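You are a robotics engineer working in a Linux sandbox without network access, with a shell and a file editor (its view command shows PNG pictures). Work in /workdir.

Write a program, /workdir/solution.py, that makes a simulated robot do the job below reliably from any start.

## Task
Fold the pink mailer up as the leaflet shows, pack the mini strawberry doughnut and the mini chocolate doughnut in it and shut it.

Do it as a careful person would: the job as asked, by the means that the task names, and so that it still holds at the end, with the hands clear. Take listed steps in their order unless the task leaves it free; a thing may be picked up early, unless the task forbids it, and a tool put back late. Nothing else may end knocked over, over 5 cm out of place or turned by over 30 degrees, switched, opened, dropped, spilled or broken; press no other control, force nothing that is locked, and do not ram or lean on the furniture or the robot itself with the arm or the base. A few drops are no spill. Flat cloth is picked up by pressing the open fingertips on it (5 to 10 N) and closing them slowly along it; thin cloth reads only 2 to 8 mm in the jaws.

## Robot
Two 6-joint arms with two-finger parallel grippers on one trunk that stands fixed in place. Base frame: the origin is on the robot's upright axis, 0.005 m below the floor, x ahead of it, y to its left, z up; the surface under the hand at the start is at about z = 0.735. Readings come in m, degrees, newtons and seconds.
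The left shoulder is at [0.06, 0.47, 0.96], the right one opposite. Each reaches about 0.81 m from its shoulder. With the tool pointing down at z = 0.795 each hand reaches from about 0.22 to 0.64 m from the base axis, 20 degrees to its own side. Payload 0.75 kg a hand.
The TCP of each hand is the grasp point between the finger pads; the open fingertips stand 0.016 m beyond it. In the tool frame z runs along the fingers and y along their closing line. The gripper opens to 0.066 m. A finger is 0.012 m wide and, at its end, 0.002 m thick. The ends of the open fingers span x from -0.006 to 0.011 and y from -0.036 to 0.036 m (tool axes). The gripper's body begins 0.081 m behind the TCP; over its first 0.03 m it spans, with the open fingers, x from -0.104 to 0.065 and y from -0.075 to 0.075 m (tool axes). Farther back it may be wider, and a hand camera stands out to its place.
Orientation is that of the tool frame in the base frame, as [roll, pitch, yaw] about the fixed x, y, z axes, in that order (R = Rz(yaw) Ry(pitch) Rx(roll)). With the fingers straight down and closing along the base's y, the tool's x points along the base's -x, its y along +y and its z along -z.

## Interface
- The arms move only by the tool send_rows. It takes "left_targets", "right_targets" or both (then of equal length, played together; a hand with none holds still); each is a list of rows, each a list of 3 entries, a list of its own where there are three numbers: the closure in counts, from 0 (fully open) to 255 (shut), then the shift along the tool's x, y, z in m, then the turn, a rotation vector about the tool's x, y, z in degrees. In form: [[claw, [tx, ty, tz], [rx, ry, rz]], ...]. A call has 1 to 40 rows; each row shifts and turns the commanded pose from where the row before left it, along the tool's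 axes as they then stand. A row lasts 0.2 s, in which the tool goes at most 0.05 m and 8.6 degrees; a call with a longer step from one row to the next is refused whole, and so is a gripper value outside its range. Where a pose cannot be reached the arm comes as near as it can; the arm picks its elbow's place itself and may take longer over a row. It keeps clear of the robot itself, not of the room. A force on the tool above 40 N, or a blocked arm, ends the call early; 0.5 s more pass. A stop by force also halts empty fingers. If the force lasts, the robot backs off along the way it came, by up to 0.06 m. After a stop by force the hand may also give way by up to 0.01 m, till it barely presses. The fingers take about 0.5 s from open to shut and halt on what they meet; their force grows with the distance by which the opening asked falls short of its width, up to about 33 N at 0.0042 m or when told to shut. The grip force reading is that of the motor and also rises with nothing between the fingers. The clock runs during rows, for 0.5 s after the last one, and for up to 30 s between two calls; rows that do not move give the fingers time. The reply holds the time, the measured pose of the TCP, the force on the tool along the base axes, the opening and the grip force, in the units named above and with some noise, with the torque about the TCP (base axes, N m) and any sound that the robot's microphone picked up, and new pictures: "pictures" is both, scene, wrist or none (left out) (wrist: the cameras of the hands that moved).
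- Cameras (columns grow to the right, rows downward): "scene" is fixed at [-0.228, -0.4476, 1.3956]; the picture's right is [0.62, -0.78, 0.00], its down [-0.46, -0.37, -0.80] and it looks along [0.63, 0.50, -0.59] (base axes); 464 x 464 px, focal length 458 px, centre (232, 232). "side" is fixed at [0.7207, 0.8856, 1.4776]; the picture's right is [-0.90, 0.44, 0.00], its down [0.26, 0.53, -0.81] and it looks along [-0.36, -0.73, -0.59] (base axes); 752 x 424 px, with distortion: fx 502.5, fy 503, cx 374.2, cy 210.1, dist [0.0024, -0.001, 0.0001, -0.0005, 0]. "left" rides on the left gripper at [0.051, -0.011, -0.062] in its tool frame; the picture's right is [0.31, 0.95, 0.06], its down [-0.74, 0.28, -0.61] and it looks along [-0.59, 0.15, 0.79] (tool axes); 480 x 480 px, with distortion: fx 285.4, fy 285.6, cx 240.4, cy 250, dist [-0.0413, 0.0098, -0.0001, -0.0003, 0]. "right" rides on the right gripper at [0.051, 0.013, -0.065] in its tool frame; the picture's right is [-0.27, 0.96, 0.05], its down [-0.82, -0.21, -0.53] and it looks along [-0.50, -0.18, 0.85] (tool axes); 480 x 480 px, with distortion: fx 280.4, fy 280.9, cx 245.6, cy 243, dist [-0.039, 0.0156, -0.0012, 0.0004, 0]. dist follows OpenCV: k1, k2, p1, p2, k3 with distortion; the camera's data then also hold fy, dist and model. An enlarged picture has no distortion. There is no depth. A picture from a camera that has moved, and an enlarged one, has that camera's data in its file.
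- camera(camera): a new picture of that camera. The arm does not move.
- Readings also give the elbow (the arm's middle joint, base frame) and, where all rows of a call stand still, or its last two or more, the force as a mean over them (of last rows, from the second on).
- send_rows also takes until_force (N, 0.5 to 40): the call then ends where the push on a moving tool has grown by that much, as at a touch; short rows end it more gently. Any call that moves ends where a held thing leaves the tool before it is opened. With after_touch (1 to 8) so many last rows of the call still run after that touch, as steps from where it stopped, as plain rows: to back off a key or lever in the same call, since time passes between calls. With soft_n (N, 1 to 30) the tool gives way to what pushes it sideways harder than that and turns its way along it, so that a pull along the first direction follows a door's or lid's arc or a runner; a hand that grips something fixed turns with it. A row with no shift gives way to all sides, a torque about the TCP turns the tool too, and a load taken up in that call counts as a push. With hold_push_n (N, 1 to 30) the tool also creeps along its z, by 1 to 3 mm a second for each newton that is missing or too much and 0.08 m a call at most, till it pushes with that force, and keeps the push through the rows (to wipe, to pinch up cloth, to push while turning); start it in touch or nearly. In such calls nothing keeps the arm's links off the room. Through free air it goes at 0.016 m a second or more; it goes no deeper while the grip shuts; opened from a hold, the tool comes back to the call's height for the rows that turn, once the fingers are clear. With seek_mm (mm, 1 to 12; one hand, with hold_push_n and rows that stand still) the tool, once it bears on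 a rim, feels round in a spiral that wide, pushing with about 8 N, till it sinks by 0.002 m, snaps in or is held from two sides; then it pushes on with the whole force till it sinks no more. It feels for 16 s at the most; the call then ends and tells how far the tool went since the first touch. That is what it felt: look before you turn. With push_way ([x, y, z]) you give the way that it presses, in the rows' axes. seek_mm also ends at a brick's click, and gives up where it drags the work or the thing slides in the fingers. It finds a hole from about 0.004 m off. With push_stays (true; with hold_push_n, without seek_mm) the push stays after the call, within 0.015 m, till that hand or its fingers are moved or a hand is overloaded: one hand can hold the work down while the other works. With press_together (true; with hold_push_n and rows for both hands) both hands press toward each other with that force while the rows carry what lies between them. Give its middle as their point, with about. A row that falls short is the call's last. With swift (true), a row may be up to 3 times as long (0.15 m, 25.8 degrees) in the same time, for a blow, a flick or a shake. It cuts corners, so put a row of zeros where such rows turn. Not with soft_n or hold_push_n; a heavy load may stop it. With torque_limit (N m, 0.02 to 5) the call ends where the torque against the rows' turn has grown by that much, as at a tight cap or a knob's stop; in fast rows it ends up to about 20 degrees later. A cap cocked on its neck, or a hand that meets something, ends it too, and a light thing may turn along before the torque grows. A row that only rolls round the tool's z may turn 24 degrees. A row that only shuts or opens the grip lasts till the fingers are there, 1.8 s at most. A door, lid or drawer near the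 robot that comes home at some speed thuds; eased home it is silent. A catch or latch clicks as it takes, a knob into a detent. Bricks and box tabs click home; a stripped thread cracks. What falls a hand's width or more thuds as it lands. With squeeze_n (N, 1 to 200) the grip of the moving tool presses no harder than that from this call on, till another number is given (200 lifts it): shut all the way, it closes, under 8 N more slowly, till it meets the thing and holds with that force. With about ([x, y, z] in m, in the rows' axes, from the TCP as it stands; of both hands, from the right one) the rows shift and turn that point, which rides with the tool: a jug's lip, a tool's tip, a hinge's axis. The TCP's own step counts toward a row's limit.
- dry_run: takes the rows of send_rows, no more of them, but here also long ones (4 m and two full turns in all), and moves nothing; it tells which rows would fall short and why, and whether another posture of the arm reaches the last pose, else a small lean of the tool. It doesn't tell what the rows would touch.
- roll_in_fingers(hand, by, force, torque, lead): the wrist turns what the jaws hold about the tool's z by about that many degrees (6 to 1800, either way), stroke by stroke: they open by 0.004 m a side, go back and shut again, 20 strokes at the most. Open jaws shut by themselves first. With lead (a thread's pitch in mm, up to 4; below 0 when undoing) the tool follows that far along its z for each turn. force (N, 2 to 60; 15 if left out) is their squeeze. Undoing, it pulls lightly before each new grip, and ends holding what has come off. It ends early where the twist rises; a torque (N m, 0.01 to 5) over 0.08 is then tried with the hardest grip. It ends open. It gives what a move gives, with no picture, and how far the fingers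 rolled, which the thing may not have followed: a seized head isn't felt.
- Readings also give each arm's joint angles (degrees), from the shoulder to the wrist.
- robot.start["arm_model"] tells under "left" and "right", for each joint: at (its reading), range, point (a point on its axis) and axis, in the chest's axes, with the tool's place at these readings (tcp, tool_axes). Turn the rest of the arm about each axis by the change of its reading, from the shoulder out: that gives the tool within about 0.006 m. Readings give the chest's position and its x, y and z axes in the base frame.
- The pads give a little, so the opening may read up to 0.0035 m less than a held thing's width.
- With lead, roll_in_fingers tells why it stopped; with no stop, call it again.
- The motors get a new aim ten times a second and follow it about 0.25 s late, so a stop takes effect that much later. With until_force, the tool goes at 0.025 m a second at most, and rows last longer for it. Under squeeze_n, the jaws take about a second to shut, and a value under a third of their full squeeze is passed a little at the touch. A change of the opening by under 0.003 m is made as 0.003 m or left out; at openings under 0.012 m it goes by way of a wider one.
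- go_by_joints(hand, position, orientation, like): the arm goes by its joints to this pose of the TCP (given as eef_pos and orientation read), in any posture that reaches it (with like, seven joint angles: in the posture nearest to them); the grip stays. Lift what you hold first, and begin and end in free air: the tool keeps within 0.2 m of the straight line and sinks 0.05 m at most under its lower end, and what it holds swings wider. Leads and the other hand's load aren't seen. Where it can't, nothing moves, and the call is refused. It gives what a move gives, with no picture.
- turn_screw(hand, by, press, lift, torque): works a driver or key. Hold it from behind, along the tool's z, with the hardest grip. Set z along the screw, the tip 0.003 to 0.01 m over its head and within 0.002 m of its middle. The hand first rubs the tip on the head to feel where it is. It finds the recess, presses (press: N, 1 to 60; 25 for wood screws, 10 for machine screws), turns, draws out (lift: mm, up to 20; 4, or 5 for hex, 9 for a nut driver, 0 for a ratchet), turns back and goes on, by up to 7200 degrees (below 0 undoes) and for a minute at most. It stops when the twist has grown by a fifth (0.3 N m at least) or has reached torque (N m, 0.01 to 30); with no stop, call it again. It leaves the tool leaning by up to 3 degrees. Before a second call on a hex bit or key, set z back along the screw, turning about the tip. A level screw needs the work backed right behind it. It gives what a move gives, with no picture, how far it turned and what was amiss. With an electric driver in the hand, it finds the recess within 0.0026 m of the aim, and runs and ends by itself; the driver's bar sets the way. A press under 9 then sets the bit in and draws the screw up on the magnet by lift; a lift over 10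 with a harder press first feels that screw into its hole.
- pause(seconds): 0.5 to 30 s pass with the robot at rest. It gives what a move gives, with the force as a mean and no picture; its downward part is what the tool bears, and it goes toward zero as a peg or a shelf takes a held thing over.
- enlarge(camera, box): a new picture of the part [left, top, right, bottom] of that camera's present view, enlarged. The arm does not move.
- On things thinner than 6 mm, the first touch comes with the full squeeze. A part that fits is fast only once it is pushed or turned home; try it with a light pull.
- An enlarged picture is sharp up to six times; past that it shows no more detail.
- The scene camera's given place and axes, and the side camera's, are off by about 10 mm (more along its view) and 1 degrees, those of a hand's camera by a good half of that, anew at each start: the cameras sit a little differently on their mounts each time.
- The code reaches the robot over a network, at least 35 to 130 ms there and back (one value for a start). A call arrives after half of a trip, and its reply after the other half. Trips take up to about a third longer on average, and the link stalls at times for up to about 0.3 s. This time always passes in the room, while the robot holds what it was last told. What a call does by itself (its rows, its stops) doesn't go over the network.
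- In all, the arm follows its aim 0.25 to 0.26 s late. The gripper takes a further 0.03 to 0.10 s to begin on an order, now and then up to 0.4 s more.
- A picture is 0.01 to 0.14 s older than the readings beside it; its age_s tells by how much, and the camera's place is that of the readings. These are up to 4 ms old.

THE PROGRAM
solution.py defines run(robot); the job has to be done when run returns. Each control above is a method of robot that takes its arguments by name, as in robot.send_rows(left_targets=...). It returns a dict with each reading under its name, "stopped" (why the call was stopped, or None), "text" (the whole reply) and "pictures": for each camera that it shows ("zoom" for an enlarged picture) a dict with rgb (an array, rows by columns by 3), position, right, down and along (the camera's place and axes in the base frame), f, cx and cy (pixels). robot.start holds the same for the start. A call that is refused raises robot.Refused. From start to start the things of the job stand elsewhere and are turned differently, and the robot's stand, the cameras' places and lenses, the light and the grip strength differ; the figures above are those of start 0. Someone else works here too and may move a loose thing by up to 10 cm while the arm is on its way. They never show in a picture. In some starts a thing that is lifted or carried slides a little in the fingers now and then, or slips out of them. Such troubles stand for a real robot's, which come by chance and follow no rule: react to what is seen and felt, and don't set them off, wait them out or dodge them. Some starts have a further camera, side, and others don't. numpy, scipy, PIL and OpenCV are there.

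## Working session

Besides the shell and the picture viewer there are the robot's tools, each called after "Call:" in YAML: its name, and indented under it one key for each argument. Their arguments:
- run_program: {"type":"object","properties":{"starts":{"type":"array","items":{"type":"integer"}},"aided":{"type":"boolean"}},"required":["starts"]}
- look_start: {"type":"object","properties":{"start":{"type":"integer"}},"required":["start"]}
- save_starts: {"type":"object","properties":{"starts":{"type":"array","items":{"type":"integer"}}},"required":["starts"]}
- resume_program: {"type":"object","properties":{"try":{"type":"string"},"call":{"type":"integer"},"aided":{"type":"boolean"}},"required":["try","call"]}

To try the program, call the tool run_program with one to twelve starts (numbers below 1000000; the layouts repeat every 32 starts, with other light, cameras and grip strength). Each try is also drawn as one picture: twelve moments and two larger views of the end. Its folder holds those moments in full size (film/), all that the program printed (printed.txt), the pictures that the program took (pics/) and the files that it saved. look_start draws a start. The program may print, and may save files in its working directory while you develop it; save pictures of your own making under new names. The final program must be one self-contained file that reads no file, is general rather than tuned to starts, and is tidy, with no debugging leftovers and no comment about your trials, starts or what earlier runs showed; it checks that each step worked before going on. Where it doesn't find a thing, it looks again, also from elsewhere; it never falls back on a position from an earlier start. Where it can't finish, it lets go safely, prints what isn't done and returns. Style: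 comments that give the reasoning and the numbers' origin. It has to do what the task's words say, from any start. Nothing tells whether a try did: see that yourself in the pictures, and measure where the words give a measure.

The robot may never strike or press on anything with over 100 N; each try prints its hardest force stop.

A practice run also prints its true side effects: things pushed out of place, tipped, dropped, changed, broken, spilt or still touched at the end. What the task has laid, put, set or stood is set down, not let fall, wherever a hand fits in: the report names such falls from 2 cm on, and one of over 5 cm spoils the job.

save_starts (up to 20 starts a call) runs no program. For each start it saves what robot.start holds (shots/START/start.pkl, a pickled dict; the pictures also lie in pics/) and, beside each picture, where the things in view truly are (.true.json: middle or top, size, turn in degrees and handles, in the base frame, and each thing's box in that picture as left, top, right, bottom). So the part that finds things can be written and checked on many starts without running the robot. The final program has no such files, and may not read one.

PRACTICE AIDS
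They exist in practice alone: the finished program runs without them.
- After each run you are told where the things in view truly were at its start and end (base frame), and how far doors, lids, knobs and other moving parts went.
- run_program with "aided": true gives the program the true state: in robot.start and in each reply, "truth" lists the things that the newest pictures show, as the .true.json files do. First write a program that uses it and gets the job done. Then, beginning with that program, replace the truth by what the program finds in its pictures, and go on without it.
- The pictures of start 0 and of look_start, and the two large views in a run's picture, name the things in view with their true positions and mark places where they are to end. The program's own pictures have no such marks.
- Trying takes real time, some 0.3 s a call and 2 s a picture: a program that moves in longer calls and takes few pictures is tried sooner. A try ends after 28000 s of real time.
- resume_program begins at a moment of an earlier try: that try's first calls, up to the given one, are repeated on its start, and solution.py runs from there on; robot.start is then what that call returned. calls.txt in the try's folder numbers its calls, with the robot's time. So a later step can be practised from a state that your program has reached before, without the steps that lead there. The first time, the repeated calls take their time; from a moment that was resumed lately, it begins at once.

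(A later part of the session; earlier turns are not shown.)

```bash
cd /workdir && wc -l src/* dev/*.py && ls runs | tail -20
```

```text
    70 src/a_geom.py
   355 src/b_arm.py
    80 src/c_mailer.py
   284 src/d_sight.py
   173 src/e_find.py
   139 src/f_bench.py
   461 src/g_job.py
   126 src/h_plan.py
    18 dev/band.py
    49 dev/calfit.py
    36 dev/calmodel.py
     2 dev/dry.py
    50 dev/e1.py
    23 dev/e2.py
    31 dev/e3.py
    19 dev/e4.py
    32 dev/env.py
    18 dev/geom0.py
    41 dev/h1.py
    70 dev/h2.py
    31 dev/h3.py
    41 dev/h4.py
   170 dev/hooks.py
    34 dev/kin.py
    35 dev/lib0.py
    26 dev/lib1.py
   150 dev/lib2.py
    31 dev/mock.py
    12 dev/mont.py
    48 dev/outline.py
    18 dev/plan32.py
    14 dev/q.py
     8 dev/sub.py
    20 dev/top.py
     8 dev/v.py
    12 dev/x.py
  2735 total
047_start12
048_start12
049_start12
050_start12
051_start12
052_start13
052_start16
052_start23
052_start31
053_start25
054_start25
055_start25
056_start25
057_start25
058_start25
059_start25
060_start25
061_start25
062_start25
063_start25
```

```bash
cd /workdir && cat src/a_geom.py src/b_arm.py
```

```text
"""Folds the pink mailer, packs the two doughnuts and shuts the lid.

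Lengths are in mm and angles in degrees (joint angles in radians) unless a name says otherwise.
"""
import re
from collections import namedtuple
from functools import lru_cache
from itertools import product

import cv2
import numpy as np
from scipy.ndimage import gaussian_filter, gaussian_filter1d
from scipy.optimize import least_squares
from scipy.spatial.transform import Rotation

X, Y, Z = np.eye(3)
NO_FORCE = (0, 0, 0)


class Trouble(Exception):
    """A step cannot be done, or did not work."""


def vec(*values):
    return np.array(values, float)


def unit(v):
    return np.asarray(v, float) / np.linalg.norm(v)


def turn(axis, degrees):
    return spin(axis, np.radians(degrees))


def spin(axis, radians):
    x, y, z = axis
    k = np.array([[0, -z, y], [z, 0, -x], [-y, x, 0]], float)
    return np.eye(3) + np.sin(radians) * k + (1 - np.cos(radians)) * k @ k


def turn_between(r0, r1):
    """Rotation vector (degrees, in r0's axes) that leads from r0 to r1."""
    return Rotation.from_matrix(r0.T @ r1).as_rotvec(degrees=True)


class Pose:
    """A rigid motion; calling it moves points."""

    def __init__(self, p=(0, 0, 0), r=np.eye(3)):
        self.p, self.r = np.asarray(p, float), r

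    def __call__(self, points):
        return np.asarray(points, float) @ self.r.T + self.p

    def __mul__(self, other):
        return Pose(self(other.p), self.r @ other.r)

    def inverse(self):
        return Pose(-self.p @ self.r, self.r.T)


def aim(azimuth, dip, roll=0, lean=0):
    """Tool orientation that points along `azimuth`, `dip` below the level.

    At roll 0 the jaws close level and the hand camera hangs below. `lean` then tips
    the whole hand toward -x.
    """
    level = np.column_stack([-Z, Y, X])
    return turn(Y, -lean) @ turn(Z, azimuth) @ turn(Y, dip) @ level @ turn(Z, roll)


# ---------------------------------------------------------------- arms

# Link sizes, from robot.start["arm_model"].
UPPER_ARM = vec(59.55, 0, 300)
FOREARM, WRIST_TO_TCP = 300.0, 200.0
ELBOW_STRAIGHT = np.arctan2(UPPER_ARM[0], UPPER_ARM[2])
# The joints' ranges, less a margin for the offsets that commands are given.
Q_LOW = np.radians([-170, -100, 15, -170, -100, -170])
Q_HIGH = np.radians([170, 68, 175, 170, 123, 170])
FINGERTIP = vec(2.1, 0, 16)  # the middle between the finger ends, in the tool frame
OPEN = 66.0
# The joints give way like springs (N mm per radian), so a force is had by aiming beyond.
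JOINT_STIFFNESS = 1e3 * vec(100, 265, 227, 25, 80, 10)

# The hand as boxes, from the fingertips: rail, camera, bracket, body and wrist.
HAND_BOXES = np.array([((-27, 23), (-75, 75), (-127, -97)), ((42, 63), (-22, 22), (-97, -77)),
                       ((-106, -62), (-25, 25), (-160, -110)), ((-37, 33), (-35, 35), (-236, -127))], float)
HAND_POINTS = np.vstack([np.stack(np.meshgrid(*[np.linspace(*span, 4) for span in box]), -1).reshape(-1, 3)
                         for box in HAND_BOXES] + [np.zeros(3)])
# The hand camera's place, from the fingertips, and the middle of the part of its view that the fingers leave free.
CAMERA, SIGHT = vec(49, 0, -80), vec(-0.42, 0, 0.9)
# The plate that carries the arms overhangs the table: its front, underside and top.
PLATE_FRONT, PLATE_LOW, PLATE_TOP = 168, 785, 833

# Ways round an obstacle for the left hand, shortest first; going up counts double, as what is carried stays low.
DETOURS = sorted((vec(*d) for d in product((0, -60, -120, 60), (0, 70, 140), (0, 50, 110))),
                 key=lambda d: np.linalg.norm(d * (1, 1, 2)))

Step = namedtuple("Step", "q width force")


class Arm:
    """Kinematics of one arm, its errors, and what it was last told."""

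    def __init__(self, name, reading):
        self.name = name
        self.side = 1 if name == "left" else -1
        self.shoulder = vec(60, 470 * self.side, 960.2)
        self.q_error = np.zeros(6)  # true joint angles less the read ones
        self.base_error = np.zeros(3)
        self.camera_error = np.zeros(6)
        self.palette = None  # for each colour in this hand's pictures, how likely it is the mailer's
        self.now = Step(self.read(reading), 1e3 * reading[name + "_width"], np.zeros(3))
        self.command = self.now.q
        self.last_moved = self.now.q
        self.heading = np.zeros(6)  # the way in which each joint last moved

    def links(self, q):
        """The pose of each link at its joint, then that of the TCP."""
        waist = Pose(self.shoulder, spin(Z, q[0]))
        upper = waist * Pose(r=spin(Y, q[1]))
        elbow = upper * Pose(UPPER_ARM, spin(Y, q[2]))
        forearm = elbow * Pose(FOREARM * Z, spin(Z, q[3]))
        wrist = forearm * Pose(r=spin(Y, q[4]))
        flange = wrist * Pose(r=spin(Z, q[5]))
        return waist, upper, elbow, forearm, wrist, flange, flange * Pose(WRIST_TO_TCP * Z)

    def tcp(self, q):
        return self.links(q)[-1]

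    def inverse(self, tcp, flipped=False):
        """Joint angles for a TCP pose, with the wrist bent the usual way or flipped."""
        w = tcp.p - WRIST_TO_TCP * tcp.r[:, 2] - self.shoulder
        upper = np.linalg.norm(UPPER_ARM)
        far = min(np.linalg.norm(w), upper + FOREARM - 0.01)
        slope = np.arctan2(np.hypot(w[0], w[1]), w[2])
        q0 = np.arctan2(w[1], w[0])
        q1 = slope - np.arccos((upper**2 + far**2 - FOREARM**2) / (2 * upper * far)) - ELBOW_STRAIGHT
        q2 = slope + np.arccos((FOREARM**2 + far**2 - upper**2) / (2 * FOREARM * far)) - q1
        m = (spin(Z, q0) @ spin(Y, q1 + q2)).T @ tcp.r
        q3, q4, q5 = np.arctan2(m[1, 2], m[0, 2]), np.arccos(min(m[2, 2], 1)), np.arctan2(m[2, 1], -m[2, 0])
        if flipped:
            q3, q4, q5 = q3 - np.copysign(np.pi, q3), -q4, q5 - np.copysign(np.pi, q5)
        return vec(q0, q1, q2, q3, q4, q5)

    def read(self, reading):
        """Joint angles of a reading; the pose is given with more digits than the angles are."""
        r = Rotation.from_euler("xyz", reading[self.name + "_orientation"], degrees=True).as_matrix()
        tcp = Pose(1e3 * np.array(reading[self.name + "_eef_pos"]), r)
        return self.inverse(tcp, flipped=reading[self.name + "_joint angles"][5] < 0)

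    def as_read(self, q):
        d, m = np.degrees(q), -self.side
        return [m * d[0], d[1], 0.0, d[2], m * d[3], d[4], m * d[5]]

    def true_tcp(self, q):
        return Pose(self.base_error) * self.tcp(q + self.q_error)

    def tip(self, q):
        """Where the fingertips truly are when the joints read q."""
        return self.true_tcp(q) * Pose(FINGERTIP)

    def solve(self, tip, flipped=False):
        tcp = Pose(-self.base_error) * tip * Pose(-FINGERTIP)
        q = self.inverse(tcp, flipped) - self.q_error
        if (q < Q_LOW).any() or (q > Q_HIGH).any():
            raise Trouble(f"the {self.name} hand cannot reach {tip.p.round()} (joints {np.degrees(q).round()})")
        return q

    def between(self, start, goal, stride=1):
        """Even steps of the joints, each short enough for `stride` rows."""
        count = 1 + int(np.abs(goal - start).max() / np.radians(10 * stride))
        while True:
            qs = np.linspace(start, goal, count + 1)
            tcps = [self.tcp(q) for q in qs]
            excess = max(max(np.linalg.norm(b.p - a.p) / 25, np.linalg.norm(turn_between(a.r, b.r)) / 5.5)
                         for a, b in zip(tcps, tcps[1:])) / stride
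            if excess < 1:
                return qs[1:]
            count = 1 + int(count * excess)

    def joint_torques(self, links, point, force, joints=6):
        axes = (Z, Y, Y, Z, Y, Z)
        return vec(*[np.cross(point - link.p, force) @ link.r @ axis * (j < joints)
                     for j, (link, axis) in enumerate(zip(links, axes))])

    def aim_for(self, step):
        """The joint command under which the arm comes to rest at step.q, pushing with step.force."""
        q, links = step.q, self.links(step.q)
        # Each link's mass (kg) and its centre; they give the sag and the load-dependent friction.
        masses = ((1, 0.79, (20, 0, 226)), (2, 0.32, (0, 0, 106)), (3, 0.41, (0, 0, -49)),
                  (4, 0.2, (0, 0, 70)), (5, 0.6, (-25, 0, 110)))
        weight = 1e-3 * sum(self.joint_torques(links, links[k](c), -9.81 * m * Z, k + 1) for k, m, c in masses)
        sag = vec(0, 0.172, 0.15, 0.5, 0, 0) * weight
        friction = vec(0.17, 0.55 + 0.068 * abs(weight[1]), 0.45, 0.24, 0.26, 0.2)
        change = q - self.last_moved
        moves = (np.abs(change) > 1e-3) | (change * self.heading > 0)
        self.heading = np.where(moves, np.sign(change), self.heading)
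        self.last_moved = np.where(moves, q, self.last_moved)
        push = self.joint_torques(links, links[-1](FINGERTIP), step.force) / JOINT_STIFFNESS
        return q + np.radians(friction * self.heading - sag) + push

    def row(self, step):
        """The row that leads from the last command to this step."""
        before = self.tcp(self.command)
        self.command, self.now = self.aim_for(step), step
        after = self.tcp(self.command)
        closure = float(np.clip(255 * (1 - step.width / OPEN), 0, 255))
        return [closure, (1e-3 * (after.p - before.p) @ before.r).tolist(), turn_between(before.r, after.r).tolist()]


def hand_gap(tip, width, points):
    """How far a hand, with its tapering fingers and what may be between them, keeps from the points."""
    half = width / 2
    fingers = [((-x, x), (-y, y), z) for x, y, z in (
        (max(half, 9), half + 6, (-25, 0)), (19, half + 20, (-60, -25)), (28, half + 28, (-97, -60)))]
    boxes, local = np.vstack([HAND_BOXES, fingers]), tip.inverse()(points)[:, None]
    return np.maximum(boxes[..., 0] - local, local - boxes[..., 1]).max(2).min()


def leaflet_gap(leaflet, points):
    """How far points are from the leaflet, an A3 sheet that leans back by 27 degrees."""
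    x, y, z = leaflet.inverse()(points).T
    return np.max([0.45 * z - 0.89 * x, np.abs(y) - 210, z - 265], axis=0)


class Rig:
    """Plays joint paths on the robot. things() gives the table's height and points on what stands on it."""

    def __init__(self, robot, things):
        self.robot = robot
        self.reading = robot.start
        self.arms = {1: Arm("left", robot.start), -1: Arm("right", robot.start)}
        self.leaflet = None
        self.things = things

    def room(self, tip):
        """How far a hand at this pose keeps from the robot's plate and from the leaflet."""
        points = tip(HAND_POINTS)
        gap = np.maximum(points[:, 0] - PLATE_FRONT, points[:, 2] - PLATE_TOP).min()
        return min(gap, leaflet_gap(self.leaflet, points).min()) if self.leaflet else gap

    def clearance(self, arm, width):
        """A function of the joint angles: how far the hand then keeps from everything."""
        table, points = self.things()
        other = self.arms[-arm.side]
        points = np.vstack([points, other.tip(other.now.q)(HAND_POINTS)])

        def gap(q):
            tip = arm.tip(q)
            return min(self.room(tip), hand_gap(tip, width, points), tip(HAND_POINTS)[:, 2].min() - table)

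        return gap

    def route(self, arm, goal, width):
        """Joint angles that lead to the goal 20 mm clear of everything, by the shortest detour that is needed."""
        start, gap = arm.now.q, self.clearance(arm, width)
        needed, best = min(20, gap(start) - 3, gap(goal) - 3), (-np.inf, None)
        for offset, share in product(DETOURS, (0.5, 0.2, 0.8)):
            via = start + share * (goal - start)
            try:
                via = arm.solve(Pose(offset * (1, arm.side, 1)) * arm.tip(via), via[4] < 0) if offset.any() else via
            except Trouble:
                continue
            qs, least = np.vstack([arm.between(start, via, 2), arm.between(via, goal, 2)]), np.inf
            for q in qs:
                least = min(least, gap(q))
                if least <= best[0]:
                    break
            else:
                best = least, via
            if best[0] >= needed:
                break
        return np.vstack([arm.between(start, best[1]), arm.between(best[1], goal)])

    def sync(self, arm):
        """Rows are relative and their errors add up; an absolute move makes the command known again."""
        tcp = arm.tcp(arm.command)
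        self.reading = self.robot.go_by_joints(
            hand=arm.name, position=(1e-3 * tcp.p).tolist(), like=arm.as_read(arm.command),
            orientation=Rotation.from_matrix(tcp.r).as_euler("xyz", degrees=True).tolist())

    def play(self, paths, **options):
        """paths: {arm: steps}. One more row at the end lets the joints arrive."""
        done, count = 0, 1 + max(len(path) for path in paths.values())
        while done < count:
            batch = range(done, min(done + 40, count))
            rows = {arm.name + "_targets": [arm.row(path[min(i, len(path) - 1)]) for i in batch]
                    for arm, path in paths.items()}
            self.reading = self.robot.send_rows(**rows, **options)
            text, stopped = self.reading["text"], self.reading["stopped"]
            if not stopped and "out of reach" not in text:
                done = batch.stop
                continue
            for arm in paths:
                arm.command = arm.read(self.reading)
                arm.now = Step(arm.command, arm.now.width, np.zeros(3))
                self.sync(arm)
            # Card that brushes both fingers counts as held, so it may "leave the tool" harmlessly.
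            row = re.search(r"stopped in row (\d+).*left the tool", text)
            if not row:
                raise Trouble(f"a move was cut short: {stopped or 'out of reach'}")
            done += int(row.group(1))

    def width(self, arm):
        return 1e3 * self.reading[arm.name + "_width"]


class To(namedtuple("To", "p r width force finger", defaults=(None, None, None, None, 0))):
    """A waypoint; what is left out stays as it is.

    p is the middle between the fingertips, or with finger = +1 or -1 the end of the pad
    on that side of the tool's y. force is what the hand is to push with.
    """

    def middle(self, r, width):
        return vec(*self.p) - r[:, 1] * self.finger * width / 2

    def back(self, distance, width=None):
        """The same pose drawn back along the fingers, without the push."""
        return self._replace(p=vec(*self.p) - distance * self.r[:, 2], force=NO_FORCE,
                             width=self.width if width is None else width)


def sighting(target, azimuth, dip, distance, roll=0):
    """The waypoint from which the hand camera sees a point from that far."""
    r = aim(azimuth, dip, roll)
    return To(vec(*target) - r @ (CAMERA + distance * SIGHT), r, OPEN)


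class Hand:
    """An arm as seen from a frame on the table.

    With mirror = -1 the frame's y is turned round, so that a move written for the left
    side of the mailer serves the right side too.
    """

    def __init__(self, rig, arm, frame, mirror):
        self.rig, self.arm, self.frame = rig, arm, frame
        self.flip = np.diag([1.0, mirror, 1.0])

    def to_base(self, p, r):
        return self.frame() * Pose(self.flip @ p, self.flip @ r @ self.flip)

    def from_base(self, pose):
        local = self.frame().inverse() * pose
        return Pose(self.flip @ local.p, self.flip @ local.r @ self.flip)

    def pose(self):
        return self.from_base(self.arm.tip(self.arm.now.q))

    def measured(self):
        return self.from_base(self.arm.tip(self.arm.read(self.rig.reading)))

    def solve(self, p, r, flipped, margin=0):
        tip = self.to_base(p, r)
        if self.rig.room(tip) < margin:
            raise Trouble(f"the {self.arm.name} hand has no room at {tip.p.round()}")
        return self.arm.solve(tip, flipped)

    def gap(self, way):
        """How far the hand keeps from everything at a waypoint."""
        return self.rig.clearance(self.arm, way.width)(self.solve(way.middle(way.r, way.width), way.r, False))

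    def can(self, way, flipped=False):
        """Whether the hand reaches a waypoint with some room to spare."""
        try:
            q = self.solve(way.middle(way.r, way.width or 0), way.r, flipped, margin=6)
        except Trouble:
            return False
        return bool(np.all((q > Q_LOW + 0.03) & (q < Q_HIGH - 0.03)) and abs(q[4]) > 0.2)

    def path(self, ways, pace):
        """Steps along straight lines through the waypoints, `pace` mm a row at most."""
        last, here, steps = self.arm.now, self.pose(), []
        for way in ways:
            r = here.r if way.r is None else way.r
            width = last.width if way.width is None else way.width
            p = here.p if way.p is None else way.middle(r, width)
            force = last.force if way.force is None else self.frame().r @ self.flip @ way.force
            swing = turn_between(here.r, r)
            count = int(np.ceil(max(1, np.linalg.norm(p - here.p) / pace, np.linalg.norm(swing) / 5,
                                    np.linalg.norm(force - last.force) / 6,
                                    abs(way.finger * (width - last.width)) / 6)))
            q = last.q
            for t in np.arange(1, count + 1) / count:
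                between = here.r @ Rotation.from_rotvec(t * swing, degrees=True).as_matrix()
                q, before = self.solve(here.p + t * (p - here.p), between, q[4] < 0), q
                if np.abs(q - before).max() > 1.0:
                    raise Trouble(f"the {self.arm.name} wrist would have to flip over")
                steps.append(Step(q, last.width + t * (width - last.width), last.force + t * (force - last.force)))
            last, here = steps[-1], Pose(p, r)
        return steps

    def move(self, *ways, pace=8, dwell=0.0, **options):
        steps = self.path(ways, pace)
        self.rig.play({self.arm: steps + steps[-1:] * round(dwell / 0.2)}, **options)

    def travel(self, way, flipped=False):
        """Goes through free air, with all joints turning evenly."""
        start = self.arm.now
        width = start.width if way.width is None else way.width
        goal = self.solve(way.middle(way.r, width), way.r, flipped)
        steps = [Step(q, width, np.zeros(3)) for q in self.rig.route(self.arm, goal, max(width, self.width()))]
        if flipped != (start.q[4] < 0):
            # Rows cannot tell the two bends of the wrist apart, so the straight wrist is passed by an absolute move.
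            self.rig.play({self.arm: [start] + [step for step in steps if step.q[4] * np.sign(goal[4]) < -0.2]})
            steps = [step for step in steps if step.q[4] * np.sign(goal[4]) > 0.2] or steps[-1:]
            self.arm.row(steps[0])
            self.rig.sync(self.arm)
        self.rig.play({self.arm: steps})
        self.rig.sync(self.arm)

    def check_place(self):
        """The hand is normally within 6 mm of its aim; more means that it is blocked or has slipped off."""
        if np.linalg.norm(self.measured().p - self.pose().p) > 10:
            raise Trouble(f"the {self.arm.name} hand is blocked or has slipped off")

    def shift(self, offset, **options):
        self.move(To(force=NO_FORCE), To(self.pose().p + offset), **options)

    def width(self):
        return self.rig.width(self.arm)
```

```bash
cd /workdir && cat src/c_mailer.py src/d_sight.py
```

```text
# ---------------------------------------------------------------- the mailer

# The mailer's frame lies on the table under the middle of its floor: u points to the lid,
# v to the left. The sizes were measured on rectified pictures of the flat blank.
CARD = 2.7
FLOOR_U, FLOOR_V = 47.4, 93.2
EAR_V, EAR_END = 89.85, 133.7
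TOP_V, INNER_V, INNER_END = 164.3, 171.15, 240.7
LID_U, FLAP_U, FLAP_END, WING_V = 118.5, 210.0, 275.8, 82.0
BLANK_MIDDLE = vec(50, 0, 0)  # its centre of area

Panel = namedtuple("Panel", "parent pivot axis outline")


def both_halves(half):
    return half + [(u, -v) for u, v in half[::-1] if v]


def make_panels():
    """Panels by name, parents first. Names of paired panels carry their side, +1 for the left."""
    panels = {
        "floor": Panel(None, (0, 0), Z, both_halves([(-FLOOR_U, FLOOR_V), (FLOOR_U, FLOOR_V)])),
        "front": Panel("floor", (-FLOOR_U, 0), Y, both_halves(
            [(-107.5, 0), (-109.1, 5.8), (-113, 9.6), (-118.4, 11.2), (-118.4, EAR_V), (-FLOOR_U, EAR_V)])),
        "back": Panel("floor", (FLOOR_U, 0), -Y, both_halves([(FLOOR_U, EAR_V), (LID_U, EAR_V)])),
        "lid": Panel("back", (LID_U, 0), -Y, both_halves([(LID_U, WING_V), (FLAP_U, WING_V)])),
        "flap": Panel("lid", (FLAP_U, 0), -Y, both_halves(
            [(FLAP_U, 78), (253.5, 77.9), (261.2, 76.4), (268.5, 72), (274, 64), (FLAP_END, 55)])),
    }
    ear = [(50.9, EAR_V), (50.9, 129.3), (55, EAR_END), (100.7, EAR_END), (115.4, 108.8), (116.5, EAR_V)]
    wing = [(122, WING_V), (122.8, 93), (126, 103.5), (130, 111), (139.5, 124.7), (148, 134),
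            (160.3, 144.5), (181.8, 144.6), (204.8, WING_V)]
    inner = [(-45, INNER_V), (-42, INNER_END), (-10.4, INNER_END), (-8.1, 243.8),
             (8.1, 243.8), (10.4, INNER_END), (42, INNER_END), (45, INNER_V)]
    for side in (1, -1):
        for name, parent, hinge, outline in (
                ("front ear", "front", EAR_V, [(-u, v) for u, v in ear]),
                ("back ear", "back", EAR_V, ear),
                ("wing", "lid", WING_V, wing),
                ("outer", "floor", FLOOR_V, [(-49.2, FLOOR_V), (-49.2, TOP_V), (49.2, TOP_V), (49.2, FLOOR_V)]),
                ("top", ("outer", side), TOP_V, [(-45, TOP_V), (-45, INNER_V), (45, INNER_V), (45, TOP_V)]),
                ("inner", ("top", side), INNER_V, inner)):
            panels[name, side] = Panel(parent, (0, side * hinge), side * X, [(u, side * v) for u, v in outline])
    return panels


PANELS = make_panels()


@lru_cache(256)
def crease(name, angle):
    """The motion of a panel against its parent; creases turn about the middle of the card."""
    panel = PANELS[name]
    pivot, r = vec(*panel.pivot, CARD / 2), turn(panel.axis, angle)
    return Pose(pivot - r @ pivot, r)


def frame_at(place):
    return Pose(vec(*place[:3]), turn(Z, place[3]))


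class Mailer:
    """Where the mailer lies and how far each crease is folded."""

    def __init__(self, place):
        self.place = vec(*place)  # x, y, z and yaw
        self.angles = dict.fromkeys(PANELS, 0.0)

    def frame(self):
        return frame_at(self.place)

    def panel_poses(self):
        """For each panel, the motion from its place in the flat blank to the base frame."""
        poses = {None: self.frame()}
        for name, panel in PANELS.items():
            poses[name] = poses[panel.parent] * crease(name, self.angles[name])
        del poses[None]
        return poses


# ---------------------------------------------------------------- seeing

DARK = 48  # the robot is darker than this in every channel
COLOUR_CELLS = (40, 40, 26)


def small_motion(six):
    return Pose(six[:3], cv2.Rodrigues(np.radians(six[3:]))[0])


def sample(image, pixels, outside=0.0):
    """The image's values at an array (1-D or 2-D) of pixel positions."""
    grid = np.asarray(pixels, np.float32)
    values = cv2.remap(image, grid.reshape(-1, grid.shape[-2], 2), None, cv2.INTER_LINEAR, borderValue=outside)
    return values.reshape(grid.shape[:-1] + image.shape[2:])


def rough_pink(rgb):
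    """The well lit pink: it lacks green, as red tables do too, but these are much darker in blue."""
    red, green, blue = rgb.transpose(2, 0, 1)
    tinted = (red * blue > 1.1 * green**2) & (red > 1.1 * green) & (red > 70)
    level = np.percentile(blue[tinted], 95) if tinted.any() else 0
    return (tinted & (blue > 0.75 * level)).astype(np.float32)


def colour_bins(rgb):
    """Each pixel's cell in a table of colours by redness, blueness and brightness (all logarithmic)."""
    red, green, blue = np.log(rgb).transpose(2, 0, 1)
    cells = (25 * (red - green + 0.4), 25 * (blue - green + 1), 8 * (green - 2.5))
    return np.ravel_multi_index([cell.astype(int) for cell in cells], COLOUR_CELLS, mode="clip")


class View:
    """One picture of a hand camera."""

    def __init__(self, arm, reply):
        picture = reply["pictures"][arm.name]
        self.arm, self.q = arm, arm.read(reply)
        axes = np.column_stack([picture[k] for k in ("right", "down", "along")])
        self.mount = arm.tcp(self.q).inverse() * Pose(1e3 * np.array(picture["position"]), axes)
        self.nudge = np.zeros(6)  # lets the view be matched on its own while the arm's errors are unknown
        self.focal = vec(picture["f"], picture.get("fy", picture["f"]))
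        self.centre = vec(picture["cx"], picture["cy"]) - 0.5
        self.distortion = picture.get("dist", np.zeros(5))[:4]
        self.rgb = cv2.GaussianBlur(picture["rgb"].astype(np.float32), (0, 0), 0.8) + 4
        # Cut edges of the card are dark too, but thinner than any part of the robot.
        dark = cv2.morphologyEx((self.rgb.max(2) < DARK).astype(np.uint8), cv2.MORPH_OPEN, np.ones((5, 5)))
        self.open = 1 - cv2.dilate(dark | self.plate(), np.ones((5, 5))).astype(np.float32)
        self.colours = colour_bins(self.rgb)
        self.pink = rough_pink(self.rgb) if arm.palette is None else arm.palette[self.colours]

    def pose(self):
        return self.arm.true_tcp(self.q) * self.mount * small_motion(self.arm.camera_error + self.nudge)

    def plate(self):
        """The pixels that the robot's plate may hide, which is too light to be told by its colour."""
        camera, (rows, columns) = self.pose(), np.indices(self.rgb.shape[:2], np.float32)
        rays = np.dstack([(np.dstack([columns, rows]) - self.centre) / self.focal, np.ones_like(rows)]) @ camera.r.T
        run = rays[..., 0] / np.maximum(-rays[..., 2], 1e-3)
        ahead = np.minimum(*[run * max(camera.p[2] - z, 0) for z in (PLATE_LOW, PLATE_TOP)])
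        return camera.p[0] + ahead < PLATE_FRONT + 12

    def project(self, points):
        return self.pixels(self.pose().inverse()(points))

    def pixels(self, seen):
        """Pixel positions of points given in the camera's axes."""
        k1, k2, p1, p2 = self.distortion
        x, y = (np.clip(seen[..., i] / np.maximum(seen[..., 2], 1), -20, 20) for i in (0, 1))
        rr = np.minimum(x * x + y * y, 3)
        gain = 1 + k1 * rr + k2 * rr * rr + 2 * (p1 * y + p2 * x)
        return np.stack([x * gain + p2 * rr, y * gain + p1 * rr], -1) * self.focal + self.centre


def edge_samples():
    """Points every 4 mm along the panels' outlines: their panel, place and outward direction."""
    rows = []
    for k, panel in enumerate(PANELS.values()):
        corners = np.array(panel.outline, np.float32)
        sense = np.sign(cv2.contourArea(corners, oriented=True))
        for a, b in zip(corners, np.roll(corners, -1, 0)):
            count, (du, dv) = int(np.linalg.norm(b - a) / 4), sense * unit(b - a)
            rows += [(k, *(a + (b - a) * (i + 0.5) / count), 0, dv, -du, 0) for i in range(count)]
    rows = np.array(rows)
    return rows[:, 0].astype(int), rows[:, 1:4], rows[:, 4:]


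def panel_chart():
    """For each square millimetre of the flat blank, the number of its panel."""
    chart = np.full((600, 600), -1, np.int32)
    for k, panel in enumerate(PANELS.values()):
        cv2.fillPoly(chart, [np.rint(np.array(panel.outline) + 300).astype(np.int32)], k)
    return chart.T


EDGE_PANEL, EDGE_POINT, EDGE_OUT = edge_samples()
CHART = panel_chart()
Edges = namedtuple("Edges", "panel point pixel normal")


def panels_seen(mailer, view):
    """The panels' turns and shifts in the camera's axes, as arrays."""
    camera = view.pose().inverse()
    poses = mailer.panel_poses().values()
    return camera.r @ np.array([pose.r for pose in poses]), camera([pose.p for pose in poses])


def placed(turns, shifts, panel, point):
    return np.einsum("nij,nj->ni", turns[panel], point) + shifts[panel]


def first_hit(turns, eyes, faces, rays):
    """The number of the panel that each ray meets first, or -1."""
    local = rays @ turns
    depth = (faces - eyes[:, 2])[:, None] / (local[..., 2] + 1e-9)
    cell = np.clip(eyes[:, None, :2] + depth[..., None] * local[..., :2] + 300.5, 0, 599).astype(int)
    met = (CHART[cell[..., 0], cell[..., 1]] == np.arange(len(turns))[:, None]) & (depth > 0)
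    return np.where(met.any(0), np.where(met, depth, np.inf).argmin(0), -1)


def expected_edges(mailer, view, inner):
    """The mailer's outline as it should show in the view; with `inner`, also edges before other panels."""
    turns, shifts = panels_seen(mailer, view)
    eyes = -np.einsum("nji,nj->ni", turns, shifts)
    faces = CARD * (eyes[:, 2] > CARD / 2)
    point = EDGE_POINT + faces[EDGE_PANEL, None] * Z
    seen = placed(turns, shifts, EDGE_PANEL, point)
    pixel = view.pixels(seen)
    along, out = (view.pixels(placed(turns, shifts, EDGE_PANEL, point + step)) - pixel
                  for step in (np.cross(Z, EDGE_OUT), EDGE_OUT))
    normal = along[:, ::-1] * (1, -1) / (np.linalg.norm(along, axis=1)[:, None] + 1e-9)
    normal *= np.sign((normal * out).sum(1))[:, None]
    rays, aside = seen / np.maximum(seen[:, 2:], 1), np.pad(normal / view.focal, ((0, 0), (0, 1)))
    shows = first_hit(turns, eyes, faces, rays - 3 * aside) == EDGE_PANEL
    beyond = first_hit(turns, eyes, faces, rays + 4 * aside)
    flush = np.abs((turns[beyond, :, 2] * turns[EDGE_PANEL, :, 2]).sum(1)) > 0.9
    shows &= (beyond < 0) | (inner & ~flush)
    shows &= (seen[:, 2] > 40) & (sample(view.open, pixel) > 0.99)
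    return Edges(EDGE_PANEL[shows], point[shows], pixel[shows], normal[shows])


def find_edges(view, edges, reach):
    """How far (px) along its normal each edge is found from where it was expected; nan if it is not."""
    if not len(edges.panel):
        return np.zeros(0)
    step = 0.25 if reach < 6 else 1.0
    offsets = np.arange(-reach - 3, reach + 3.01, step)
    line = edges.pixel[:, None] + edges.normal[:, None] * offsets[:, None]
    if reach < 6:
        rgb = sample(view.rgb, line)
        slope = np.linalg.norm(gaussian_filter1d(rgb, 0.7 / step, axis=1, order=1), axis=2) / step
        strength = slope / (np.linalg.norm(rgb, axis=2).max(1)[:, None] + 1)
        begins = sample(view.pink, line - 2.5 * edges.normal[:, None]) > 0.3
    else:
        strength = -gaussian_filter1d(sample(view.pink, line), 2, axis=1, order=1) / 3
        begins = True
    peak = (strength >= np.roll(strength, 1, 1)) & (strength >= np.roll(strength, -1, 1)) & (strength > 0.03)
    merit = strength * (1 - 0.4 * np.abs(offsets) / reach) * (peak & begins & (np.abs(offsets) <= reach))
    found = offsets[merit.argmax(1)]
    good = merit.max(1) > 0
    for beside in (-3, 3):
        good &= sample(view.open, edges.pixel + edges.normal * (found + beside)[:, None]) > 0.99
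    return np.where(good, found, np.nan)


def match(mailer, view, reach):
    """The edges that are found, with the pixels at which they are."""
    edges = expected_edges(mailer, view, inner=reach < 6)
    found = find_edges(view, edges, reach)
    edges = edges._replace(pixel=edges.pixel + edges.normal * found[:, None])
    return Edges(*(column[np.isfinite(found)] for column in edges))


def misfit(mailer, view, edges):
    seen = placed(*panels_seen(mailer, view), edges.panel, edges.point)
    return ((view.pixels(seen) - edges.pixel) * edges.normal).sum(1)


def support(mailer, views):
    """The share of the expected outline that is found where it should be."""
    found = np.concatenate([find_edges(view, expected_edges(mailer, view, False), 2) for view in views])
    return np.isfinite(found).sum() / (len(found) + 10)


class Unknown:
    """An entry of an array or a dict that a fit may change, and by about how much."""

    def __init__(self, holder, key, spread):
        self.holder, self.key, self.spread, self.expected = holder, key, spread, holder[key]

    def add(self, change):
        self.holder[self.key] += change * self.spread

    def stray(self):
        return (self.holder[self.key] - self.expected) / self.spread


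def unknowns(array, *spreads):
    return [Unknown(array, i, spread) for i, spread in enumerate(spreads) if spread]


def adjust(mailer, matches, free, noise, rounds=3):
    """Robust Gauss-Newton steps that lay the model on the matched edges; `noise` is in pixels."""
    def errors():
        return np.concatenate([misfit(mailer, view, edges) for view, edges in matches.items()]) / noise

    for _ in range(rounds):
        error, columns = errors(), []
        for unknown in free:
            unknown.add(1e-3)
            columns.append((errors() - error) / 1e-3)
            unknown.add(-1e-3)
        slopes, stray = np.array(columns), vec(*[unknown.stray() for unknown in free])
        change = np.zeros(len(free))
        for _ in range(8):
            # Neighbouring samples err alike, so each counts for a fifth.
            weighted = slopes * 0.2 / (1 + (error + change @ slopes)**2)
            change = -np.linalg.solve(weighted @ slopes.T + np.eye(len(free)), weighted @ error + stray)
        for unknown, amount in zip(free, change):
            unknown.add(amount)


def fit(mailer, views, free, reaches):
    """Matches and adjusts in turn, each time looking less far from the model's edges."""
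    for reach in reaches:
        matches = {view: match(mailer, view, reach) for view in views}
        adjust(mailer, matches, free, reach / 5, rounds=1)
    return matches


def covers(mailer, views, shrink=1):
    """For each view the mask of the pixels that the model covers, made smaller by `shrink`."""
    poses = mailer.panel_poses()
    corners = [poses[name]([(u, v, CARD / 2) for u, v in panel.outline]) for name, panel in PANELS.items()]
    ends, corners = np.cumsum([len(c) for c in corners])[:-1], np.vstack(corners)
    for view in views:
        mask = np.zeros(view.open[::shrink, ::shrink].shape, np.uint8)
        for polygon in np.split((16 / shrink * view.project(corners)).astype(np.int32), ends):
            cv2.fillPoly(mask, [polygon], 1, shift=4)
        yield view, mask


def overlap(mailer, views):
    """How many more pink pixels than others the model covers, at a quarter of the resolution."""
    return sum((mask * (2 * view.pink[::4, ::4] - 1) * view.open[::4, ::4]).sum()
               for view, mask in covers(mailer, views, 4))


def learn_palette(mailer, views):
    """Learns from one camera's views of the flat blank which colours are the mailer's."""
    card, room = np.zeros((2, np.prod(COLOUR_CELLS)))
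    margin = np.ones((25, 25))
    for view, mask in covers(mailer, views):
        lit = view.rgb[cv2.erode(mask, margin) * view.open > 0][None]
        # Panels that stand up later get less light, and show a deeper pink.
        for shade in np.linspace(-0.9, 0.1, 9):
            for depth in (0, 0.3):
                shaded = lit * np.exp(shade * vec(1 - depth, 1, 1))
                card += np.bincount(colour_bins(shaded).ravel(), minlength=card.size) * (1 + shade)**2 / 4
        room += np.bincount(view.colours[cv2.dilate(mask, margin) == 0], minlength=room.size)
    card, room = (gaussian_filter(counts.reshape(COLOUR_CELLS), (1, 1, 0.5)).ravel() for counts in (card, room))
    views[0].arm.palette = (card / (card + room + 1e-5 * card.sum() + 1e-9)).astype(np.float32)
    for view in views:
        view.pink = view.arm.palette[view.colours]


def climb(mailer, views, free):
    """Changes one unknown at a time, in ever smaller steps, as long as the overlap grows."""
    best = overlap(mailer, views)
    for step in (1, 0.5, 0.25, 0.12):
        before = -np.inf
        while best > before:
            before = best
            for unknown in free:
                for change in (step, -step):
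                    unknown.add(change)
                    score = overlap(mailer, views)
                    if score > best + 2:
                        best = score
                        break
                    unknown.add(-change)
    return best
```

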